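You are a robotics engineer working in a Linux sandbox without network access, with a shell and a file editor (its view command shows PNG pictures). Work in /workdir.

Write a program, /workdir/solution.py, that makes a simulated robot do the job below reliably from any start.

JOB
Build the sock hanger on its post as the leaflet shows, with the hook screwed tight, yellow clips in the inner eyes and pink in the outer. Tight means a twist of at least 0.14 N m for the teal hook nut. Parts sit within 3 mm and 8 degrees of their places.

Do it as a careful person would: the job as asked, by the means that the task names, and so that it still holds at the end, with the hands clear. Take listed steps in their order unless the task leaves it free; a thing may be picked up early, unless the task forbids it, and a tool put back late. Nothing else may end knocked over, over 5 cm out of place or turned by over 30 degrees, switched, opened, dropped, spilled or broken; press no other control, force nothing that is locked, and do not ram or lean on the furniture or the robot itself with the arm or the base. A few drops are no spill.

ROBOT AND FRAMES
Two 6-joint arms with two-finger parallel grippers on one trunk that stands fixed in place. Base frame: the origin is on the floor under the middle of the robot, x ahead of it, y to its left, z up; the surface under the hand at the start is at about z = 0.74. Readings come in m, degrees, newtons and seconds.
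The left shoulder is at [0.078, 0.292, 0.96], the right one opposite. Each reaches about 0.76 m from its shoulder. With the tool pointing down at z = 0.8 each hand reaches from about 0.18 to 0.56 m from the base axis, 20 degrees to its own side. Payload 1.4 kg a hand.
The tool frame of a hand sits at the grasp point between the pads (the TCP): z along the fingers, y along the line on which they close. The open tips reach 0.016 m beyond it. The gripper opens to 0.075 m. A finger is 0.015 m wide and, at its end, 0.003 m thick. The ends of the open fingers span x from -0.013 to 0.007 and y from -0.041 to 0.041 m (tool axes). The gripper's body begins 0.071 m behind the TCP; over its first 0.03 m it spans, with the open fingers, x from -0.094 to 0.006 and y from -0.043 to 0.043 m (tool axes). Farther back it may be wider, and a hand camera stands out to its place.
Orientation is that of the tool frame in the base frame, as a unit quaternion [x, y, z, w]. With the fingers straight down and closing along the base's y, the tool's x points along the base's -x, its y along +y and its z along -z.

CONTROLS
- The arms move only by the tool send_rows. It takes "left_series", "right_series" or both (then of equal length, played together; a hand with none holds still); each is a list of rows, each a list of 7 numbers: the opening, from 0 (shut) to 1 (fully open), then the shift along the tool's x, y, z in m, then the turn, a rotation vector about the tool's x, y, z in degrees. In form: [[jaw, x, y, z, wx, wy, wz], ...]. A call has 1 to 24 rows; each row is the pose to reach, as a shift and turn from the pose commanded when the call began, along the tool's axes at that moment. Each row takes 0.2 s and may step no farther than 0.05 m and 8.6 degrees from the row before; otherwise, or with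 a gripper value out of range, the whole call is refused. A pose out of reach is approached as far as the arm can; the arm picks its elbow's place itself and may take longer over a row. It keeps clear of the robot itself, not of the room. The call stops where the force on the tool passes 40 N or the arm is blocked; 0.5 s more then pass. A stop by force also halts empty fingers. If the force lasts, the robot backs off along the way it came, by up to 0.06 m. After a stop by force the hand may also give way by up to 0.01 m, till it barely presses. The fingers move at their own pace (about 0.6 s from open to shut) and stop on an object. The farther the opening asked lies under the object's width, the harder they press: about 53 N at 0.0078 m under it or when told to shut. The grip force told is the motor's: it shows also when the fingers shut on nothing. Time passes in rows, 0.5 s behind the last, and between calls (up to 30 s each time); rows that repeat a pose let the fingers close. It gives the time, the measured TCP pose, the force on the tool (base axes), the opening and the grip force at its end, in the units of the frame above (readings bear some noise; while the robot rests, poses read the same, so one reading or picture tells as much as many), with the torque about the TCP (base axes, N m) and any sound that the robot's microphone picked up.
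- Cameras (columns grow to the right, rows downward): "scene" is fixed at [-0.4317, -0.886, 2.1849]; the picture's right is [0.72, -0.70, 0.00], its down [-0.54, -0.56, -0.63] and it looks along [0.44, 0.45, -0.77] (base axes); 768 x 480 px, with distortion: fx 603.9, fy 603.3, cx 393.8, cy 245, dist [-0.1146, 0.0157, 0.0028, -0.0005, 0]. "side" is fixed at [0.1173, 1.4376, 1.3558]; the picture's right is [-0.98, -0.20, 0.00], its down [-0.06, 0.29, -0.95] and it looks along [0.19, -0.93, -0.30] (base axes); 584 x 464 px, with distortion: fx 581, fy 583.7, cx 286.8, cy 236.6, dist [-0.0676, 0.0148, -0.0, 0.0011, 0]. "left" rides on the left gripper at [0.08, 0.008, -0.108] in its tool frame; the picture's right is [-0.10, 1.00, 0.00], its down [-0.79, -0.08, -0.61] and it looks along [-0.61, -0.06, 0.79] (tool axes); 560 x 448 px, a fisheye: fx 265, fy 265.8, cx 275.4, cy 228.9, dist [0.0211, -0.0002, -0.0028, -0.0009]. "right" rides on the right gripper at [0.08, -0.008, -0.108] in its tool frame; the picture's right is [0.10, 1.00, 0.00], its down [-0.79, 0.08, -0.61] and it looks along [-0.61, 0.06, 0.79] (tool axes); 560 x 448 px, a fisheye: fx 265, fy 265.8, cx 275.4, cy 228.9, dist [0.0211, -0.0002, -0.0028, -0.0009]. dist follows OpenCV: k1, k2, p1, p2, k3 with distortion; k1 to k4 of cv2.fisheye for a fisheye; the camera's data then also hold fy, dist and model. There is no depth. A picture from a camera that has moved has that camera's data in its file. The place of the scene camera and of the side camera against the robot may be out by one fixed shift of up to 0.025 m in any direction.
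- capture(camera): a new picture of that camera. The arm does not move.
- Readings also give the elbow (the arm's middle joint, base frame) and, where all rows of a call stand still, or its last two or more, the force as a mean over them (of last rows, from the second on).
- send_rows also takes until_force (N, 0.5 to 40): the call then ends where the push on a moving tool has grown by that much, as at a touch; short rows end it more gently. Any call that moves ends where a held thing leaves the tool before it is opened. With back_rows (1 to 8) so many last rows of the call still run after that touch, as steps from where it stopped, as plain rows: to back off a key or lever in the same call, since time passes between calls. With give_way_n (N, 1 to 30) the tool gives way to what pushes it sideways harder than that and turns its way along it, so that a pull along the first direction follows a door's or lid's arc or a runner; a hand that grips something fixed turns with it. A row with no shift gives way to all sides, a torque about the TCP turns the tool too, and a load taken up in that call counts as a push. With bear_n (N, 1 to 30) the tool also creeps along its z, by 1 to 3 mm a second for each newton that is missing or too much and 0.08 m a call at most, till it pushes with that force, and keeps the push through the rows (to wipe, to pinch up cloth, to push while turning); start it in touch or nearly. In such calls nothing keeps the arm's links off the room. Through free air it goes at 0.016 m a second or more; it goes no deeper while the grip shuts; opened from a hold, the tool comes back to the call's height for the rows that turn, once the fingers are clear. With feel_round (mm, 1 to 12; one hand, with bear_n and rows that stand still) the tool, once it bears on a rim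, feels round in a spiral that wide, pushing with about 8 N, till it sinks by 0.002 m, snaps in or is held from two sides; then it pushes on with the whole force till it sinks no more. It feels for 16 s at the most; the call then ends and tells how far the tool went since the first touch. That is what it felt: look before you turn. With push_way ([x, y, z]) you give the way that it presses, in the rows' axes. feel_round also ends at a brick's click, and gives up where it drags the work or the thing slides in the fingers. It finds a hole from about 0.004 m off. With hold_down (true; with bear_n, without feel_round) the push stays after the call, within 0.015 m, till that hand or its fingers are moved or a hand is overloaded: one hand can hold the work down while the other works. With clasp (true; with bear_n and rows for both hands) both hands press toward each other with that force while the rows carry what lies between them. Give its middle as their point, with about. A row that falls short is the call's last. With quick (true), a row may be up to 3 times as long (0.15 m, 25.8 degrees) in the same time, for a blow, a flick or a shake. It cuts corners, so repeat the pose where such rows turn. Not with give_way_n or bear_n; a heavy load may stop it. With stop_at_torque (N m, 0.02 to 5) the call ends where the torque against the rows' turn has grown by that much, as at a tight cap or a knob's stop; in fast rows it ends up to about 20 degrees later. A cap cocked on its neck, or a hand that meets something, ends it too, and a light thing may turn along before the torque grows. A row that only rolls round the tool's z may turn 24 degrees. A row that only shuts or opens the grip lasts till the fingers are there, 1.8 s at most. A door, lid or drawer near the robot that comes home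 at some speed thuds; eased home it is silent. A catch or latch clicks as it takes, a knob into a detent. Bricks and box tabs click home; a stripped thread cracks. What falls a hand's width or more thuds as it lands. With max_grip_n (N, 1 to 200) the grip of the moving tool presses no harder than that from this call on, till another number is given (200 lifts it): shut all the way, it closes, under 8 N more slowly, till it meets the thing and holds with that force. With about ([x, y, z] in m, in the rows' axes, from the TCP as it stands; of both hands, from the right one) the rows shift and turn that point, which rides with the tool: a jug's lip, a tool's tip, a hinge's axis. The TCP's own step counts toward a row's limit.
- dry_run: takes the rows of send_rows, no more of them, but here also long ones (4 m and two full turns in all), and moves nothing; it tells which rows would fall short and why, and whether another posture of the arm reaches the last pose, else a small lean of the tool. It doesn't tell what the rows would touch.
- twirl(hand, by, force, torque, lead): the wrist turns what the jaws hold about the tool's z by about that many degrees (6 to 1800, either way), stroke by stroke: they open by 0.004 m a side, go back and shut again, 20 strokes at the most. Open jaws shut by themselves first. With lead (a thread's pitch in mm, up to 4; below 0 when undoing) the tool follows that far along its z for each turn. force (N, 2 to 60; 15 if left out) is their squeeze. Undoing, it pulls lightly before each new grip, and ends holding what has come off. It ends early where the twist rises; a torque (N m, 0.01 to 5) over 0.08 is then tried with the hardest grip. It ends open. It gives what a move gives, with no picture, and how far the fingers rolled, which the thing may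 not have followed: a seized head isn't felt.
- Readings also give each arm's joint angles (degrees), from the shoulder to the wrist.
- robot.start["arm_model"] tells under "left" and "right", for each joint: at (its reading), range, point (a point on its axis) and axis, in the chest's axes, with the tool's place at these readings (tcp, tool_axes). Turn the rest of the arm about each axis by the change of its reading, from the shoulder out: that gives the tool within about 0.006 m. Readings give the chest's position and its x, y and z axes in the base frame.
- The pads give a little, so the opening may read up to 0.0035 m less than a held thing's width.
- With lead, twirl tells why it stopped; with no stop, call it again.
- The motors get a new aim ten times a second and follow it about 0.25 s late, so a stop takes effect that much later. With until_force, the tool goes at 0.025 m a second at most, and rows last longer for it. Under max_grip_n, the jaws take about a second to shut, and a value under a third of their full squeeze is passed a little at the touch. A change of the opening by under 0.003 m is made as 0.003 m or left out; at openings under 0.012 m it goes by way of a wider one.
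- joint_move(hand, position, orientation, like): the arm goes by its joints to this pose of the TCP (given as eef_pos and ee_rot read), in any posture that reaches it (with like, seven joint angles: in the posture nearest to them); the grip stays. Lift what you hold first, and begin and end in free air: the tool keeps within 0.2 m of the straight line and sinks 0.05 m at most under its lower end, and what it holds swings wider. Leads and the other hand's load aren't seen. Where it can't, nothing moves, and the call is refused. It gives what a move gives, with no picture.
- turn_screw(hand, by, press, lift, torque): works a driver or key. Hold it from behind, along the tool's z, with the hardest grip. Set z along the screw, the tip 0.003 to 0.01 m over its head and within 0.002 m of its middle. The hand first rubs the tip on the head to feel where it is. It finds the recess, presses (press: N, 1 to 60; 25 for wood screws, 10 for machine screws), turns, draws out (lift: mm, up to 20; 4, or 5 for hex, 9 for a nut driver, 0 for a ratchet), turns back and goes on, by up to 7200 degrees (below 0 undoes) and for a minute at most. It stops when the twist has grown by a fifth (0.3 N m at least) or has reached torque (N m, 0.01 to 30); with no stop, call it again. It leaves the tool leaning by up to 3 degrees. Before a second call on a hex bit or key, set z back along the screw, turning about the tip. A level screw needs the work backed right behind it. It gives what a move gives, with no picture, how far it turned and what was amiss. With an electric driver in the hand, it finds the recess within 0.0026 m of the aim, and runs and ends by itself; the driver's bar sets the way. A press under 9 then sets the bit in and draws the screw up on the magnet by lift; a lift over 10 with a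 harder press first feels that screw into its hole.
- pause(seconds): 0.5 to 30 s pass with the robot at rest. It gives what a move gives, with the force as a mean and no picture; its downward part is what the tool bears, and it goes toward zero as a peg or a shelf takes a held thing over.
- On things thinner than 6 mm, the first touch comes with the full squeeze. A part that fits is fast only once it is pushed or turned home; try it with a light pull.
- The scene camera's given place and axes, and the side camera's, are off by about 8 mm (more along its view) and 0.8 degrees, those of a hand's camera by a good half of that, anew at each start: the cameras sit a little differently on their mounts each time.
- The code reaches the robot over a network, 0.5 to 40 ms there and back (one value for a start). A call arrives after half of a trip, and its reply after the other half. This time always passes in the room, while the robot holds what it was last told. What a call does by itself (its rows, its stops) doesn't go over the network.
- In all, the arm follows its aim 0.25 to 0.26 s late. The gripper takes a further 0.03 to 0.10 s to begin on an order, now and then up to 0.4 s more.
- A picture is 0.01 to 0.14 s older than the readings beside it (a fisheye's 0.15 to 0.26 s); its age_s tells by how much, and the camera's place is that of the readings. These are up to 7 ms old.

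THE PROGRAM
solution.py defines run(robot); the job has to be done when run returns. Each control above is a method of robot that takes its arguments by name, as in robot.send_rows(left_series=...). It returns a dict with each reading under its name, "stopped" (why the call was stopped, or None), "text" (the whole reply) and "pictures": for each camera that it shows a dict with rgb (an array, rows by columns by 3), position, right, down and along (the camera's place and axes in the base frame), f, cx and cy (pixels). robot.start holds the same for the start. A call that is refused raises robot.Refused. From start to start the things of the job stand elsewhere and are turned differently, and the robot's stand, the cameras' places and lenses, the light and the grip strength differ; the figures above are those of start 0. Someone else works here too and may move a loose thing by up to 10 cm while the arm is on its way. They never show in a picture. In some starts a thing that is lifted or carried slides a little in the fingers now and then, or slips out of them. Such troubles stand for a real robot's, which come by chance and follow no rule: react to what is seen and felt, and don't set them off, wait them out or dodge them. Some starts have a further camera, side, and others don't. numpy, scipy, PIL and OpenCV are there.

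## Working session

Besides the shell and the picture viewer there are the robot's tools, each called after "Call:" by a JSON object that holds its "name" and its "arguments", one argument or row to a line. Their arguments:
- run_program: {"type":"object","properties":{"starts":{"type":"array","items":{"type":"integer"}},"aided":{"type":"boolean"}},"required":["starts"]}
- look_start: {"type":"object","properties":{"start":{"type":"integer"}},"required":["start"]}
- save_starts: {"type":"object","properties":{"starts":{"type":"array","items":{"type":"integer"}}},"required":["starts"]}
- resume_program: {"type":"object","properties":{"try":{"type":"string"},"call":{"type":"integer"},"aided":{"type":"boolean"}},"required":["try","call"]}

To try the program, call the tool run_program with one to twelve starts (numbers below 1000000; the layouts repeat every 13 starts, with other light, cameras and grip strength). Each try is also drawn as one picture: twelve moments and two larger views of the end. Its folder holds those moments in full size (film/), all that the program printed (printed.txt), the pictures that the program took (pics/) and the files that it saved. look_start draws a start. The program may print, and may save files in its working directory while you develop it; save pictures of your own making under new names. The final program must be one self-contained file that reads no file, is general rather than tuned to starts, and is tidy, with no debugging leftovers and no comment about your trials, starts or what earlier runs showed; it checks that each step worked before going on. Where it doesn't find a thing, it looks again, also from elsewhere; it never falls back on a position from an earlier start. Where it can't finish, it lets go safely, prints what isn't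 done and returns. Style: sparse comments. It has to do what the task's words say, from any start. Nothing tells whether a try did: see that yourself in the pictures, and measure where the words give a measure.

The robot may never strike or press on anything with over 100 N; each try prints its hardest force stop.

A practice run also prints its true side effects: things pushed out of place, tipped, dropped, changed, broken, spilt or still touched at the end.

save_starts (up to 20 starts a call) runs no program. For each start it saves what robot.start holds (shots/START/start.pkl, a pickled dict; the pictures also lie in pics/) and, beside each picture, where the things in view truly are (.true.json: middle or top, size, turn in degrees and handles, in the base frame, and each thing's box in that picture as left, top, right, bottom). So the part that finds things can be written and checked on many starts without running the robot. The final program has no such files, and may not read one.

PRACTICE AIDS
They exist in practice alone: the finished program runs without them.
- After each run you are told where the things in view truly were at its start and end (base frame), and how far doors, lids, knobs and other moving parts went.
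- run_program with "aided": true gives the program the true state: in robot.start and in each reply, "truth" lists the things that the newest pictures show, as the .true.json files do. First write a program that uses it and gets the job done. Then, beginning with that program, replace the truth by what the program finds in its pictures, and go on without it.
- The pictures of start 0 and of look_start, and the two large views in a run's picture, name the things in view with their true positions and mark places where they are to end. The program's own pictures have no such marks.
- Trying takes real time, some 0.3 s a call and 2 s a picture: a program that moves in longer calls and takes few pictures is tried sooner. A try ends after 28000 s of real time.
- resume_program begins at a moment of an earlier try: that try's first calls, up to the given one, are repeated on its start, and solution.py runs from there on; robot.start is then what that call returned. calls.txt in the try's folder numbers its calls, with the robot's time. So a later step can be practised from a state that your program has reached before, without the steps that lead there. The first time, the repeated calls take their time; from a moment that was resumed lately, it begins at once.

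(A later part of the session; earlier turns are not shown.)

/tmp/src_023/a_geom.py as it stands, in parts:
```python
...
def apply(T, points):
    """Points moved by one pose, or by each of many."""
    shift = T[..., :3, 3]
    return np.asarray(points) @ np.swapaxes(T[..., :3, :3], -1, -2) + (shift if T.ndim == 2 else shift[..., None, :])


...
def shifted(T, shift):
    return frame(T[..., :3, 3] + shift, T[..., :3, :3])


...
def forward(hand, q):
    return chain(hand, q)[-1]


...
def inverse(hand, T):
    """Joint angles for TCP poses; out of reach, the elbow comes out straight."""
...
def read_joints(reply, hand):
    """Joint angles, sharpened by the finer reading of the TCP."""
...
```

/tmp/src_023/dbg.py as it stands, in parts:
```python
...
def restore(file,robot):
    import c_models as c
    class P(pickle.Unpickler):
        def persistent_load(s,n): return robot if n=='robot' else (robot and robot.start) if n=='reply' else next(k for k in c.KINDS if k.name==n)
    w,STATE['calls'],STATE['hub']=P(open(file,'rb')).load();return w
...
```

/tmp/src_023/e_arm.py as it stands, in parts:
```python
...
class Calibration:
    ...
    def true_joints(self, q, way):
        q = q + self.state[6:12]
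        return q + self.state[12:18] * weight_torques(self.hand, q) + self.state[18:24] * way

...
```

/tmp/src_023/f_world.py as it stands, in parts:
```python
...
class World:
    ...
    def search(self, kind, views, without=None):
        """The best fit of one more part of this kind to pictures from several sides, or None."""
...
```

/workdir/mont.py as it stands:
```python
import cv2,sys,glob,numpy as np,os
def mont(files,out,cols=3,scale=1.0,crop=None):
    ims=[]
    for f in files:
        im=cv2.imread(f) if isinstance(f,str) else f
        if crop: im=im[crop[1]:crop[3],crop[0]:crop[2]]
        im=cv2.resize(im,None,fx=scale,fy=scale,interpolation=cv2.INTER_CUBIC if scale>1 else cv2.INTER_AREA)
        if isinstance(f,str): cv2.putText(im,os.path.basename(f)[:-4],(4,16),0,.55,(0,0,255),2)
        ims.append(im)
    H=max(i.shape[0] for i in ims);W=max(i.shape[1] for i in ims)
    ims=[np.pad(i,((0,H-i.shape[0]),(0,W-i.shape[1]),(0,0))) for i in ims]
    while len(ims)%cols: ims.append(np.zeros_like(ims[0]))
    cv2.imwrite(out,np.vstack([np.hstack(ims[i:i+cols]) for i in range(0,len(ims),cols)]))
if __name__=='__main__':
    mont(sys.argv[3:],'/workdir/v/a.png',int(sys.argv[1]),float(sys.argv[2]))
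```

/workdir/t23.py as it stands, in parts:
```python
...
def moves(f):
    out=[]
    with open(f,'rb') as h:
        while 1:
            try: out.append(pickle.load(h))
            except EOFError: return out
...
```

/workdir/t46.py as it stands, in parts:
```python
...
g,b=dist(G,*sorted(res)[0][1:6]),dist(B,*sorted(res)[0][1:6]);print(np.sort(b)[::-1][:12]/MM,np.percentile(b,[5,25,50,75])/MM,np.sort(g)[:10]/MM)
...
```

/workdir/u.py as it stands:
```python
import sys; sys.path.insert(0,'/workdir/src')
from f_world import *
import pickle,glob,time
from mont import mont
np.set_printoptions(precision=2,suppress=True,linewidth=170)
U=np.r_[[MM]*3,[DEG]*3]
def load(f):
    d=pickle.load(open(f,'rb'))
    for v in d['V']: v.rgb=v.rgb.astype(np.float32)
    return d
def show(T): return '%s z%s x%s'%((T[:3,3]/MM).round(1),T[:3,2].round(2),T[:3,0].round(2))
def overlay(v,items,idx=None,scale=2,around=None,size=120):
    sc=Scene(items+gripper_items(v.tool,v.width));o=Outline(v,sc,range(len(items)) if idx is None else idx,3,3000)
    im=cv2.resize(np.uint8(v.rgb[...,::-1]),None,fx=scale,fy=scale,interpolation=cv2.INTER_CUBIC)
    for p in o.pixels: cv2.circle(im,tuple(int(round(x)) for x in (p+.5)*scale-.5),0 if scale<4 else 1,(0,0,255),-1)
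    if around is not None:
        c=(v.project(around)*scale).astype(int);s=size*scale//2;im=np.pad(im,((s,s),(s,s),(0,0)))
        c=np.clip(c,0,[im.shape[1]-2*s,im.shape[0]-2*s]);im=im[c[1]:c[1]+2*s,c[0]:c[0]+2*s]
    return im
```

```bash
cd /workdir; cat >> t46.py <<'E'
from scipy.optimize import differential_evolution
good=[]
for T,t in o:
    m=re.search(r'row (\d+): the arm would meet',t)
    k=int(m[1])-1 if m else len(T)
    if k: good.append(T[k-1])
good=np.array(good);bad=np.array([T[int(m[1])-1] for T,t in o for m in [re.search(r'row (\d+): the arm would meet',t)] if m and int(m[1])>1])
S=np.array([[0,0,0],[-44,0,-60],[-44,0,-110],[-44,0,-166],[85,0,-118],[-10,40,-75],[-10,-40,-75],[-80,40,-75],[-80,-40,-75]])*MM
G,B=apply(good,S),apply(bad,S)
def D(P,p):
    x1,z0,z1,y0,r,zt=p[:6];R=p[[6,7,8,9,10,11,11,12,12]]
    d=np.stack([P[...,0]-x1,np.maximum(z0-P[...,2],P[...,2]-z1),y0-P[...,1]],-1)
    box=np.linalg.norm(np.maximum(d,0),axis=-1)+np.minimum(d.max(-1),0)
    post=np.hypot(np.hypot(P[...,0]-.06,P[...,1]+.3),np.maximum(abs(P[...,2]-zt)-.04,0))-r
    return np.minimum(box,post)-R
def loss(p): return (np.maximum(-D(G,p).min(1),0)**1.2).sum()+(np.maximum(D(B,p).min(1),0)**1.2).sum()+1e-3*p[6:].sum()
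r=differential_evolution(loss,[(.08,.2),(.75,.88),(.86,.95),(-.55,-.35),(.02,.08),(.9,1.1)]+[(0,.08)]*7,seed=0,maxiter=300,popsize=12,tol=1e-4)
print(r.x/MM,r.fun);g,b=D(G,r.x),D(B,r.x);print(np.sort(g.min(1))[:8]/MM,np.sort(b.min(1))[::-1][:8]/MM,np.bincount(b.argmin(1)))
E
python3 t46.py | tail -3
```

```text
0.2778007489776524 [ 170. -281.  937.] [ 20. -32. 136.  75.  -6. -57.]
[ 160.77  774.93  860.   -432.02   62.71  924.71   19.29   69.97    1.72   54.93   14.69   17.69   29.15] 0.11689216206150127
[-15.14 -13.93 -11.44 -10.19 -10.06  -8.15  -6.65  -6.53] [16.82 15.22 12.31 10.1   9.94  9.32  8.38  7.78] [ 5 51  0  1 38  1  1  1]
```

```bash
cd /workdir; cat > t47.py <<'E'
from u import *
import re
from scipy.optimize import least_squares
o=pickle.load(open('runs/025_start3/dry.pkl','rb'))
good=[];bad=[]
for T,t in o:
    m=re.search(r'row (\d+): the arm would meet',t)
    k=int(m[1])-1 if m else len(T)
    if k: good.append(T[k-1])
    if m and k: bad.append(T[k])
good,bad=np.array(good),np.array(bad)
def D(T,p):
    x1,z1,y0,r,zt=p[:5];s=p[5:].reshape(-1,4);s=np.concatenate([s,s*[1,-1,1,1]]);P=apply(T,s[:,:3])
    d=np.stack([P[...,0]-x1,P[...,2]-z1,y0-P[...,1]],-1)
    box=np.linalg.norm(np.maximum(d,0),axis=-1)+np.minimum(d.max(-1),0)
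    post=np.hypot(np.hypot(P[...,0]-.06,P[...,1]+.3),np.maximum(P[...,2]-zt,0))-r
    return np.minimum(box,post)-s[:,3]
rng=np.random.default_rng(0);best=[]
for i in range(40):
    p0=np.r_[.16,.88,-.44,.05,1.,-.09,.02,-.06,.01,0,.04,-.06,.01,.09,.01,-.11,.02,0,.02,0.01,.01]+rng.normal(0,.012,21)
    r=least_squares(lambda p:np.r_[np.minimum(D(good,p).min(1)-.001,0),np.maximum(D(bad,p).min(1)+.001,0),.02*(p-p0)],p0,loss='soft_l1',f_scale=.003)
    best.append((r.cost,r.x))
for c,p in sorted(best,key=lambda x:x[0])[:3]:
    g,b=D(good,p),D(bad,p);print((p[:5]/MM).round(),(p[5:].reshape(-1,4)/MM).round().tolist(),np.sort(g.min(1))[:4]/MM,np.sort(b.min(1))[::-1][:4]/MM,np.bincount(b.argmin(1)%4))
E
python3 t47.py
```

```text
[ 147.  846. -419.   45.  965.] [[-36.0, 35.0, -63.0, 52.0], [-7.0, 43.0, -41.0, 34.0], [86.0, 0.0, -118.0, 31.0], [-1.0, 38.0, 4.0, 26.0]] [-13.65 -10.31  -6.46  -3.9 ] [16.55 10.78  8.62  6.81] [19 21 40 18]
[ 147.  848. -420.   46.  967.] [[-66.0, 46.0, -57.0, 37.0], [-14.0, 39.0, -52.0, 42.0], [83.0, 0.0, -119.0, 31.0], [0.0, 39.0, 2.0, 25.0]] [-14.09 -10.98  -7.13  -5.7 ] [16.23 10.02  7.78  6.71] [ 4 35 39 20]
[ 164.  865. -435.   63.  975.] [[-34.0, 25.0, -48.0, 36.0], [-5.0, 53.0, -59.0, 9.0], [94.0, 5.0, -123.0, 3.0], [8.0, 39.0, 8.0, 2.0]] [-13.78  -8.    -6.38  -4.01] [16.2  11.89  9.37  8.86] [18 23 36 21]
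```

```bash
cd /workdir; cat > t48.py <<'E'
import sys;sys.path.insert(0,'/workdir/src')
from j_build import *
import glob,re
REF=np.radians([0,35,85,55,0,0])
def phys(c,q):
    s=(forward(c.hand,REF)-forward(c.hand,c.true_joints(REF,0)))[:3,3]
    T=shifted(forward(c.hand,c.true_joints(q,0)),s);p=inverse(c.hand,T)
    w=T[:3,3]-T[:3,:3]@LINKS[5]-SHOULDER[c.hand];pitch=p[1:4].sum();reach=math.hypot(math.hypot(*w[:2])-.02-.074*math.sin(pitch),w[2]-.074*math.cos(pitch))
    return p,(.264+math.hypot(.06,.245)-reach)/MM
rows=[]
for R in sorted(glob.glob('runs/02[23]*')):
    cps=sorted(glob.glob(R+'/cp/*.pkl'),key=lambda s:int(s.split('/')[-1][:-4]));w=restore(cps[min(3,len(cps)-1)],None);C={a.hand:a.calibration for a in w.arms}
    if R.endswith('023_start3'):
        for q in np.radians([[-25.1,50.3,48.2,80.3,17,0],[-25,60.2,37.3,76.9,17,77],[-25.5,66.1,31.6,73.9,13,74],[-9,54.1,45.5,78.9,11,-88],[-25,59.3,39,78.8,-17,77]]): p,m=phys(C['right'],q);print('block',p/DEG,'%.1f'%m)
    f=open(R+'/moves.pkl','rb')
    try:
        while 1:
            c,h,start,path,before,aim,q,lead,way,free=pickle.load(f)
            p,m=phys(C[h],path[-1]);g=gap(forward(h,q),forward(h,path[-1]))/U
            if free and (p[3]>84*DEG or m<9): rows.append((round(m,1),R[-10:],c,h[0],(path[-1][1:4]/DEG).round(),(p[1:4]/DEG).round(),((q-path[-1])[1:4]/DEG).round(1),'%.1fmm'%np.linalg.norm(g[:3])))
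    except EOFError: pass
    t=open(R+'/replies.txt').read().split('--- ')
    for b in t:
        if 'passed its limit' in b:
            h='right' if '(right hand)' in b else 'left';q=read_joints({h+'_joint angles':eval(re.search(h+r'_joint angles: (\[.*\])',b)[1]),h+'_eef_pos':np.array(eval(re.search(h+r'_eef_pos: (\[.*\])',b)[1]))},h);p,m=phys(C[h],q)
            if q[2]<60*DEG: print('STOP',R[-10:],b.split()[0],(q/DEG).round(),(p[1:4]/DEG).round(),'%.1f'%m)
print(len(rows))
for r in sorted(rows,key=lambda r:r[0])[::2][:45]: print(*r)
E
python3 t48.py | sed -E 's/ +/ /g; s/\. / /g'
```

```text
STOP 022_start3 113 [ -5 66 30 66 -11 -78.] [75 14 79.] -16.6
STOP 022_start3 115 [ -5 72 30 69 -11 -78.] [81 14 82.] -17.3
STOP 022_start3 117 [ -5 70 33 66 -11 -78.] [80 14 81.] -15.0
STOP 022_start3 122 [ -6 69 31 66 -11 -79.] [79 14 80.] -16.5
STOP 022_start3 140 [-10 69 30 64 18 96.] [78 14 78.] -16.6
STOP 022_start3 167 [ -8 66 29 68 -10 -62.] [75 14 81.] -17.0
STOP 022_start3 177 [-10 66 30 67 18 95.] [76 14 80.] -16.7
STOP 022_start3 194 [-11 69 30 66 7 95.] [79 14 80.] -16.6
STOP 022_start3 243 [-14 67 30 67 8 85.] [77 14 81.] -16.3
STOP 022_start3 263 [-14 71 31 68 -0 91.] [80 14 82.] -16.3
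STOP 022_start3 279 [-9 70 30 65 8 91.] [79 14 78.] -17.1
STOP 022_start3 293 [ -9 68 29 68 -12 -83.] [77 14 81.] -17.1
STOP 022_start3 305 [-14 67 30 66 8 88.] [76 14 79.] -16.9
STOP 022_start3 366 [ -7 72 26 69 0 -82.] [79 14 81.] -18.9
STOP 022_start3 368 [ -7 69 31 67 0 -82.] [79 14 81.] -16.2
STOP 022_start3 390 [-9 71 31 68 5 78.] [80 14 82.] -16.3
STOP 022_start3 430 [ -7 69 30 66 -13 -82.] [78 14 79.] -16.7
STOP 022_start3 869 [ 35 70 30 67 1 -87.] [79 14 80.] -12.6
STOP 022_start3 1118 [35 72 29 65 -3 42.] [80 14 78.] -13.2
block [-24.2 62.5 26.3 95.9 15.7 -1.8] 3.1
block [-24.1 73 13.8 93.6 15.8 75.2] -9.5
block [-24.6 76 13.8 87.8 11.8 72.1] -14.1
block [ -8.8 71 13.8 99.4 9.8 -90.5] -1.7
block [-24.1 72.9 13.8 95.8 -18.1 75.2] -7.2
STOP 023_start3 150 [-25 67 29 69 13 73.] [76 14 81.] -15.7
STOP 023_start3 174 [-27 70 28 71 16 63.] [79 14 84.] -16.0
207
-20.8 022_start3 210 r [68 20 86.] [72 14 94.] [ -2.7 6.7 -19 ] 60.9mm
-20.0 022_start3 261 r [73 23 78.] [79 14 88.] [-2.4 4.1 -8.9] 28.6mm
-19.4 022_start3 291 r [72 25 76.] [79 14 87.] [-1.8 4.6 -6 ] 12.5mm
-18.9 022_start3 232 r [74 26 74.] [81 14 85.] [-4.3 1.3 -5 ] 46.4mm
-18.4 022_start3 379 r [73 27 73.] [81 14 85.] [-2 -2.5 -2.8] 42.0mm
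-18.1 022_start3 289 r [73 28 73.] [81 14 85.] [-3.5 4.7 -4.4] 14.6mm
-17.7 022_start3 151 r [73 29 74.] [81 14 86.] [-0.6 -4.5 -2.1] 41.0mm
-17.4 022_start3 428 r [72 29 72.] [81 14 85.] [-3.6 2.4 -4.9] 32.6mm
-16.7 022_start3 407 r [72 30 71.] [81 14 85.] [-1.9 2.7 -2.2] 6.3mm
-16.4 022_start3 112 r [70 31 72.] [79 14 86.] [-0.7 0.4 -1.1] 6.5mm
-14.8 022_start3 687 r [72 19 84.] [75 14 91.] [ -1.5 7.3 -14.1] 41.3mm
-14.2 023_start3 172 r [68 31 86.] [ 78 14 100.] [ 0.1 -1.9 -12.5] 58.3mm
-12.6 022_start3 685 r [66 25 83.] [73 14 94.] [-1.7 3.6 -8.8] 27.5mm
-12.3 022_start3 735 r [77 24 66.] [83 14 77.] [-2.1 3.9 -2.3] 2.1mm
-12.2 022_start3 1116 r [66 30 78.] [75 14 92.] [-0.2 1 -4.2] 15.0mm
-11.6 022_start3 866 r [64 31 80.] [73 14 93.] [ 1.3 -0.6 -5.6] 24.0mm
-9.8 022_start3 296 r [57 38 74.] [70 14 91.] [-0.6 0.9 0.3] 3.6mm
-9.0 022_start3 205 r [57 39 75.] [71 14 93.] [ 0.1 0.3 -0.2] 2.6mm
-8.0 022_start3 832 r [69 35 71.] [81 14 87.] [ 1.2 -1.2 -1.1] 7.9mm
-7.6 022_start3 200 r [59 41 70.] [74 14 88.] [ 0.4 -0.7 0.5] 0.5mm
-7.4 022_start3 748 r [71 33 63.] [81 14 78.] [-0.4 0.7 -0.9] 2.4mm
-7.2 023_start7 495 r [58 31 86.] [67 14 97.] [-0.2 0.5 -3.7] 13.4mm
-6.9 022_start3 750 r [72 33 60.] [83 14 76.] [ 0.4 -0.1 -0.6] 3.4mm
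-6.4 022_start3 128 r [58 42 70.] [73 14 89.] [ 0.2 -0.5 -0 ] 1.9mm
-6.0 022_start3 890 r [61 39 72.] [74 14 89.] [-2.2 1.3 -0.1] 12.7mm
-5.8 022_start3 864 r [63 38 73.] [76 14 91.] [-0.8 1.1 -0.6] 1.7mm
-4.9 022_start3 345 r [57 43 66.] [73 14 85.] [0.1 0.2 0.6] 4.1mm
-4.3 023_start9 365 l [64 32 51.] [73 14 63.] [ 0.1 -0.6 0.2] 2.3mm
-3.5 022_start3 899 r [61 41 71.] [76 14 90.] [-0.3 1.1 -1 ] 2.6mm
-3.1 022_start7 103 r [72 32 79.] [82 14 92.] [-0.4 0.6 -0.6] 1.4mm
-3.0 022_start3 908 r [62 41 71.] [76 14 90.] [-1 0.8 -0.2] 5.2mm
-2.1 022_start3 255 r [57 46 71.] [74 14 92.] [ 0.1 -0.1 0.1] 0.2mm
-1.7 022_start0 932 l [57 20 43.] [61 14 47.] [-1 1.8 0 ] 3.8mm
-1.7 023_start3 161 r [54 46 86.] [ 71 14 106.] [ 0.1 -0.5 -7.1] 30.0mm
-1.3 022_start3 847 r [61 43 71.] [76 14 90.] [-0.6 0.4 -0.1] 3.2mm
-1.1 023_start7 341 r [39 38 86.] [ 52 14 101.] [-0.7 0.5 -1.4] 5.5mm
-0.9 022_start3 870 r [64 43 60.] [79 14 80.] [ 0.1 1.1 -0.1] 7.3mm
-0.3 22_start10 1101 r [78 23 78.] [83 14 84.] [ 0.9 -1.9 1.3] 1.5mm
-0.2 022_start3 722 r [64 41 69.] [78 14 87.] [ 1.8 -2.7 0.5] 6.4mm
0.3 022_start3 1045 r [60 44 70.] [74 18 88.] [-0.9 0.5 -0.3] 5.2mm
0.5 022_start7 109 r [70 36 77.] [79 19 89.] [ 0.6 -0.4 0.1] 3.7mm
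0.8 22_start10 1107 r [77 26 76.] [80 20 80.] [-0 0.5 -0.4] 2.1mm
1.0 022_start7 105 r [71 37 75.] [80 21 86.] [ 0.2 -0.1 0.2] 2.0mm
1.2 022_start0 1824 r [65 45 77.] [78 21 94.] [-0.9 1.7 -1.2] 1.2mm
1.9 022_start3 363 r [54 48 62.] [68 24 79.] [ 0.3 -0.6 0.6] 0.6mm
```

```bash
cd /workdir; ls; wc -l src/*.py; cat build.py; cat src/a_geom.py src/b_solids.py
```

```text
ba.py
build.py
cal.pkl
dev.py
dims.json
dims.py
final.py
finger.json
finger2.json
layouts
lg.sh
ml.sh
mock.py
mont.py
mounts.pkl
mv.py
pics
poses4.pkl
rl.sh
runs
shots
solution.py
src
start0
t1.py
t10.py
t11.py
t12.py
t13.py
t14.py
t15.py
t16.py
t17.py
t18.py
t19.py
t2.py
t20.py
t21.py
t22.py
t23.py
t24.py
t25.py
t26.py
t27.py
t28.py
t29.py
t3.py
t30.py
t31.py
t32.py
t33.py
t34.py
t35.py
t36.py
t37.py
t38.py
t39.py
t4.py
t40.py
t41.py
t42.py
t43.py
t44.py
t45.py
t46.py
t47.py
t48.py
t5.py
t5h.py
t6.py
t7.py
t8.py
t9.py
u.py
v
vc.py
vw.py
   169 src/a_geom.py
   162 src/b_solids.py
   133 src/c_models.py
   262 src/d_view.py
    58 src/dbg.py
   181 src/e_arm.py
   244 src/f_world.py
   448 src/g_plan.py
   146 src/h_job.py
   163 src/i_skills.py
   235 src/j_build.py
  2201 total
import glob,re
out=[]
for f in sorted(glob.glob('/workdir/src/[a-z]_*.py')):
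    t=''.join(l for l in open(f) if not re.match(r'from \w+ import \*',l) and not l.rstrip().endswith('# dbg'))
    out.append(t.strip('\n'))
head='"""Builds the sock hanger: arms, disc and hook nut on the hub, then the clips in the eyes."""\n\n'
open('/workdir/final.py','w').write(head+'\n\n\n'.join(out)+'\n')
import contextlib
import itertools
import math
from collections import namedtuple

import cv2
import numpy as np
from scipy.linalg import block_diag
from scipy.ndimage import minimum_filter1d
from scipy.spatial import ConvexHull
from scipy.spatial.transform import Rotation

MM = 0.001
DEG = math.pi / 180
EX, EY, EZ = np.eye(3)
HANDS = ("left", "right")


# ---------------------------------------------------------------- frames

def unit(v):
    return v / np.maximum(np.linalg.norm(v, axis=-1, keepdims=True), 1e-12)


def rot(vector):
    return Rotation.from_rotvec(vector).as_matrix()


def rotvec(matrix):
    return Rotation.from_matrix(matrix).as_rotvec()


def frame(position=(0, 0, 0), rotation=np.eye(3)):
    position, rotation = np.asarray(position, float), np.asarray(rotation, float)
    T = np.zeros(np.broadcast_shapes(position.shape[:-1], rotation.shape[:-2]) + (4, 4))
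    T[..., :3, :3], T[..., :3, 3], T[..., 3, 3] = rotation, position, 1
    return T


def skew(v):
    return np.array([[0, -v[2], v[1]], [v[2], 0, -v[0]], [-v[1], v[0], 0]])


def spin(axis, angle):
    angle, K = np.asarray(angle, float)[..., None, None], skew(axis)
    return frame(rotation=np.eye(3) + np.sin(angle) * K + (1 - np.cos(angle)) * (K @ K))


def inv(T):
    back = np.swapaxes(T[..., :3, :3], -1, -2)
    return frame(-(back @ T[..., :3, 3:])[..., 0], back)


def apply(T, points):
    """Points moved by one pose, or by each of many."""
    shift = T[..., :3, 3]
    return np.asarray(points) @ np.swapaxes(T[..., :3, :3], -1, -2) + (shift if T.ndim == 2 else shift[..., None, :])


def nudged(T, step):
    """T shifted and turned about its own origin, along the outer axes."""
    return frame(T[..., :3, 3] + step[..., :3], rot(step[..., 3:]) @ T[..., :3, :3])


def gap(T, start):
    """The step for which nudged(start, step) is T."""
    return np.r_[T[:3, 3] - start[:3, 3], rotvec(T[:3, :3] @ start[:3, :3].T)]


def shifted(T, shift):
    return frame(T[..., :3, 3] + shift, T[..., :3, :3])


def lever(offset):
    """Turns a step about one point into the same step about a point that far from it."""
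    return np.block([[np.eye(3), -skew(offset)], [np.zeros((3, 3)), np.eye(3)]])


def spread(shift, turn):
    """Covariance of a pose from its deviations in mm and degrees."""
    return np.diag(np.r_[np.ones(3) * shift * MM, np.ones(3) * turn * DEG] ** 2)


def along(axis, side=None):
    z = unit(np.asarray(axis, float))
    if side is None:
        side = EX if abs(z[0]) < 0.9 else EY
    x = unit(side - z * (side @ z))
    return np.column_stack([x, np.cross(z, x), z])


def tool_pose(position, heading=0.0, pitch=0.0, roll=0.0):
    """Fingers down, camera behind; pitch swings the fingers toward the heading."""
    turn = spin(EZ, heading) @ spin(EY, math.pi - np.asarray(pitch)) @ spin(EX, roll)
    return frame(position, turn[..., :3, :3])


def wrap(angle):
    return (angle + math.pi) % (2 * math.pi) - math.pi


# ---------------------------------------------------------------- kinematics

SHOULDER = {"left": np.array([0.06, 0.3, 0.96]), "right": np.array([0.06, -0.3, 0.96])}
AXES = np.array([EZ, EY, EY, EY, EX, EZ])
LINKS = np.array([[0.02, 0, 0], [0, 0, 0.264], [-0.06, 0, 0.245], [0, 0, 0.074], [0, 0, 0],
                  [0.044, 0, 0.1663]])
LIMITS = np.radians([[-110, 110], [-60, 115], [30, 170], [-87, 87], [-85, 85], [-117, 117]])


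def chain(hand, q):
    """Frames at the six joints and at the TCP."""
    q = np.asarray(q)
    frames = [frame(SHOULDER[hand] + np.zeros(q.shape[:-1] + (3,)))]
    for i in range(6):
        frames.append(frames[-1] @ spin(AXES[i], q[..., i]) @ frame(LINKS[i]))
    return frames


def forward(hand, q):
    return chain(hand, q)[-1]


def jacobian(hand, q):
    frames = chain(hand, q)
    axes = np.array([F[:3, :3] @ axis for F, axis in zip(frames, AXES)])
    levers = frames[-1][:3, 3] - np.array([F[:3, 3] for F in frames[:6]])
    return np.hstack([np.cross(axes, levers), axes]).T


def inverse(hand, T):
    """Joint angles for TCP poses; out of reach, the elbow comes out straight."""
    R = T[..., :3, :3]
    wrist = T[..., :3, 3] - R @ LINKS[5] - SHOULDER[hand]
    swing = np.arctan2(wrist[..., 1], wrist[..., 0])
    R = spin(EZ, -swing)[..., :3, :3] @ R
    pitch = np.arctan2(R[..., 0, 2], R[..., 2, 2]) % (2 * math.pi)
    out = np.hypot(wrist[..., 0], wrist[..., 1]) - LINKS[0, 0] - LINKS[3, 2] * np.sin(pitch)
    up = wrist[..., 2] - LINKS[3, 2] * np.cos(pitch)
    upper, fore = np.linalg.norm(LINKS[1:3], axis=1)
    bend = np.arccos(np.clip((out ** 2 + up ** 2 - upper ** 2 - fore ** 2) / (2 * upper * fore), -1, 1))
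    lift = np.arctan2(out, up) - np.arctan2(fore * np.sin(bend), upper + fore * np.cos(bend))
    elbow = bend + math.atan2(-LINKS[2, 0], LINKS[2, 2])
    return np.stack([swing, lift, elbow, pitch - lift - elbow, -np.arcsin(np.clip(R[..., 1, 2], -1, 1)),
                     np.arctan2(R[..., 1, 0], R[..., 1, 1])], axis=-1)


def slack(q):
    """Angle left to the nearest joint limit."""
    return np.minimum(q - LIMITS[:, 0], LIMITS[:, 1] - q).min(axis=-1)


def weight_torques(hand, q):
    frames = chain(hand, q)
    origins = [F[:3, 3] for F in frames]
    masses = [(1, 1.3, (origins[1] + origins[2]) / 2), (2, 1.0, (origins[2] + origins[3]) / 2),
              (3, 0.45, origins[4]), (5, 0.9, apply(frames[6], [-0.044, 0, -0.1]))]
    moments = [sum(mass * (centre - origins[j]) for link, mass, centre in masses if link >= j) for j in range(6)]
    return np.array([frames[j][:3, :3] @ AXES[j] @ skew(9.81 * EZ) @ moments[j] for j in range(6)])


def read_joints(reply, hand):
    """Joint angles, sharpened by the finer reading of the TCP."""
    q = np.radians(np.delete(reply[hand + "_joint angles"], 2)) - [0, 0, 0, 0, math.pi / 2, 0]
    if hand == "left":
        q *= [-1, 1, 1, 1, -1, -1]
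    J = jacobian(hand, q)[:3]
    miss = reply[hand + "_eef_pos"] - forward(hand, q)[:3, 3]
    return q + J.T @ np.linalg.solve(J @ J.T + 0.1 ** 2 * np.eye(3), miss)
from a_geom import *


# ---------------------------------------------------------------- solids

ROOM, GREY, WOOD, WHITE, TEAL, YELLOW, PINK, BLACK, STEEL, RIM = range(10)
PLANES = 10


class Solid:
    """A convex hull or a tube, with samples of its edges: point, tangent and both faces' normals."""

    def __init__(self, colour, edges, centre, radius, planes=None, tube=None, place=np.eye(4)):
        self.colour, self.edges, self.centre, self.radius = colour, edges, centre, radius
        self.planes = np.zeros((PLANES, 4)) if planes is None else planes
        self.tube = np.zeros(3) if tube is None else tube
        self.place, self.back = place, inv(place)

    def distance(self, points):
        if not self.tube[0]:
            return (points @ self.planes[:, :3].T + self.planes[:, 3]).max(1)
        local = apply(self.back, points)
        radius = np.hypot(local[:, 0], local[:, 1])
        out = np.maximum(radius - self.tube[0], self.tube[1] - radius if self.tube[1] else -1)
        up = abs(local[:, 2]) - self.tube[2]
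        return np.where((out > 0) & (up > 0), np.hypot(out, up), np.maximum(out, up))


def fractions(count):
    return (np.arange(count) + 0.5) / count


def hull(colour, corners, step=4 * MM):
    corners = np.asarray(corners, float)
    shell = ConvexHull(corners)
    edges = []
    for i, j in zip(*np.nonzero(shell.neighbors > np.arange(len(shell.neighbors))[:, None])):
        first, second = shell.equations[i, :3], shell.equations[shell.neighbors[i, j], :3]
        if first @ second < 0.99999:
            a, b = corners[np.delete(shell.simplices[i], j)]
            for f in fractions(max(1, round(np.linalg.norm(b - a) / step))):
                edges.append([a + f * (b - a), unit(b - a), first, second])
    planes = np.unique(shell.equations.round(7) + 0.0, axis=0)
    planes = planes[np.minimum(np.arange(PLANES), len(planes) - 1)]
    centre = (corners.min(0) + corners.max(0)) / 2
    return Solid(colour, np.array(edges), centre, np.linalg.norm(corners - centre, axis=1).max(), planes=planes)


def box(colour, xs, ys, zs, place=np.eye(4), step=4 * MM):
    return hull(colour, apply(place, np.array(list(itertools.product(xs, ys, zs))) * MM), step)


def tube(colour, start, end, radius, bore=0.0, rims=True):
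    start, end, radius, bore = np.array(start) * MM, np.array(end) * MM, radius * MM, bore * MM
    half = np.linalg.norm(end - start) / 2
    place = frame((start + end) / 2, along(end - start))

    def spoke(angle):
        return np.array([math.cos(angle), math.sin(angle), 0])

    edges = []
    for r, out in ((radius, 1), (bore, -1)) if rims else ():
        for angle in 2 * math.pi * fractions(max(12, round(r * 2500))) if r else ():
            for z in (-1, 1):
                edges.append([r * spoke(angle) + z * half * EZ, spoke(angle + math.pi / 2), z * EZ, out * spoke(angle)])
    for angle in 2 * math.pi * fractions(36):
        for f in fractions(max(1, round(half / (1.5 * MM)))):
            edges.append([radius * spoke(angle) + (2 * f - 1) * half * EZ, EZ,
                          spoke(angle - 5 * DEG), spoke(angle + 5 * DEG)])
    edges = np.array(edges) @ place[:3, :3].T
    edges[:, 0] += place[:3, 3]
    return Solid(colour, edges, place[:3, 3], math.hypot(radius, half), tube=np.array([radius, bore, half]), place=place)


def upright(colour, x, y, low, high, radius, bore=0.0):
    return tube(colour, (x, y, low), (x, y, high), radius, bore)


def within(points, low, high):
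    found = np.nonzero((points[:, 1] > low[1]) & (points[:, 1] < high[1]))[0]
    rest = points[found]
    return found[(rest[:, 0] > low[0]) & (rest[:, 0] < high[0]) & (rest[:, 2] > low[2]) & (rest[:, 2] < high[2])]


def thinned(points, count):
    """So many of the points, spread as evenly as they can be."""
    chosen, room = [0], np.full(len(points), np.inf)
    while len(chosen) < count:
        room = np.minimum(room, np.linalg.norm(points - points[chosen[-1]], axis=1))
        chosen.append(room.argmax())
    return points[chosen]


class Shape:
    """Solids that make up one rigid thing."""

    def __init__(self, solids):
        self.solids = solids
        self.edges = np.concatenate([s.edges for s in solids])
        self.edge_colour = np.concatenate([np.full(len(s.edges), s.colour) for s in solids])
        for name in ("colour", "centre", "radius", "planes", "tube", "place"):
            setattr(self, name, np.array([getattr(s, name) for s in solids]))
        self.bounds = np.array([[s.edges[:, 0].min(0), s.edges[:, 0].max(0)] for s in solids])
        self.low, self.high = self.bounds[:, 0].min(0), self.bounds[:, 1].max(0)

    def distance(self, points, far=15 * MM):
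        """Signed distance of points from the shape, up to a limit."""
        result = np.full(len(points), far)
        near = within(points, self.low - far, self.high + far)
        for solid, (low, high) in zip(self.solids, self.bounds) if len(near) else ():
            close = near[within(points[near], low - far, high + far)]
            result[close] = np.minimum(result[close], solid.distance(points[close]))
        return result


class Scene:
    """Shapes at their poses, for casting rays."""

    def __init__(self, items):
        self.items = items
        self.owner = np.concatenate([np.full(len(shape.colour), i) for i, (shape, _) in enumerate(items)])
        self.centre = np.concatenate([apply(T, shape.centre) for shape, T in items])
        self.local = inv(np.concatenate([T @ shape.place for shape, T in items]))
        for name in ("colour", "radius", "planes", "tube"):
            setattr(self, name, np.concatenate([getattr(shape, name) for shape, _ in items]))

    def cast(self, eye, rays):
        """For each ray: the distance, colour and item of the first hit."""
        offset = self.centre - eye
        reach = rays @ offset.T
        near = ((offset ** 2).sum(1) - reach ** 2 < self.radius ** 2) & (reach > -self.radius)
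        ray, solid = np.nonzero(near)
        origin = (self.local[:, :3, :3] @ eye + self.local[:, :3, 3])[solid]
        way = np.einsum("nij,nj->ni", self.local[solid, :3, :3], rays[ray])
        is_tube = self.tube[solid, 0] > 0
        distance = np.empty(len(ray))
        distance[is_tube] = hit_tubes(origin[is_tube], way[is_tube], self.tube[solid[is_tube]])
        distance[~is_tube] = hit_hulls(origin[~is_tube], way[~is_tube], self.planes[solid[~is_tube]])
        depth, colour, owner = np.full(len(rays), np.inf), np.full(len(rays), ROOM), np.full(len(rays), -1)
        np.minimum.at(depth, ray, distance)
        first = np.isfinite(distance) & (distance == depth[ray])
        colour[ray[first]], owner[ray[first]] = self.colour[solid[first]], self.owner[solid[first]]
        return depth, colour, owner


def hit_hulls(origin, way, planes):
    height = np.einsum("nkj,nj->nk", planes[..., :3], origin) + planes[..., 3]
    slope = np.einsum("nkj,nj->nk", planes[..., :3], way) + 1e-12
    t = -height / slope
    enter, leave = np.where(slope < 0, t, -np.inf).max(1), np.where(slope > 0, t, np.inf).min(1)
    return np.where((enter < leave) & (enter > 0), enter, np.inf)


def hit_tubes(origin, way, size):
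    a = (way[:, :2] ** 2).sum(1) + 1e-12
    middle = -(origin[:, :2] * way[:, :2]).sum(1) / a
    miss = (origin[:, :2] ** 2).sum(1) - a * middle ** 2
    outer, inner = np.sqrt(np.maximum(size[:, :2].T ** 2 - miss, 0) / a)
    ends = (np.array([[-1], [1]]) * size[:, 2] - origin[:, 2]) / (way[:, 2] + 1e-12)
    enter, leave = np.maximum(middle - outer, ends.min(0)), np.minimum(middle + outer, ends.max(0))
    enter = np.where(abs(enter - middle) < inner, middle + inner, enter)
    return np.where((enter < leave) & (enter > 0), enter, np.inf)
```

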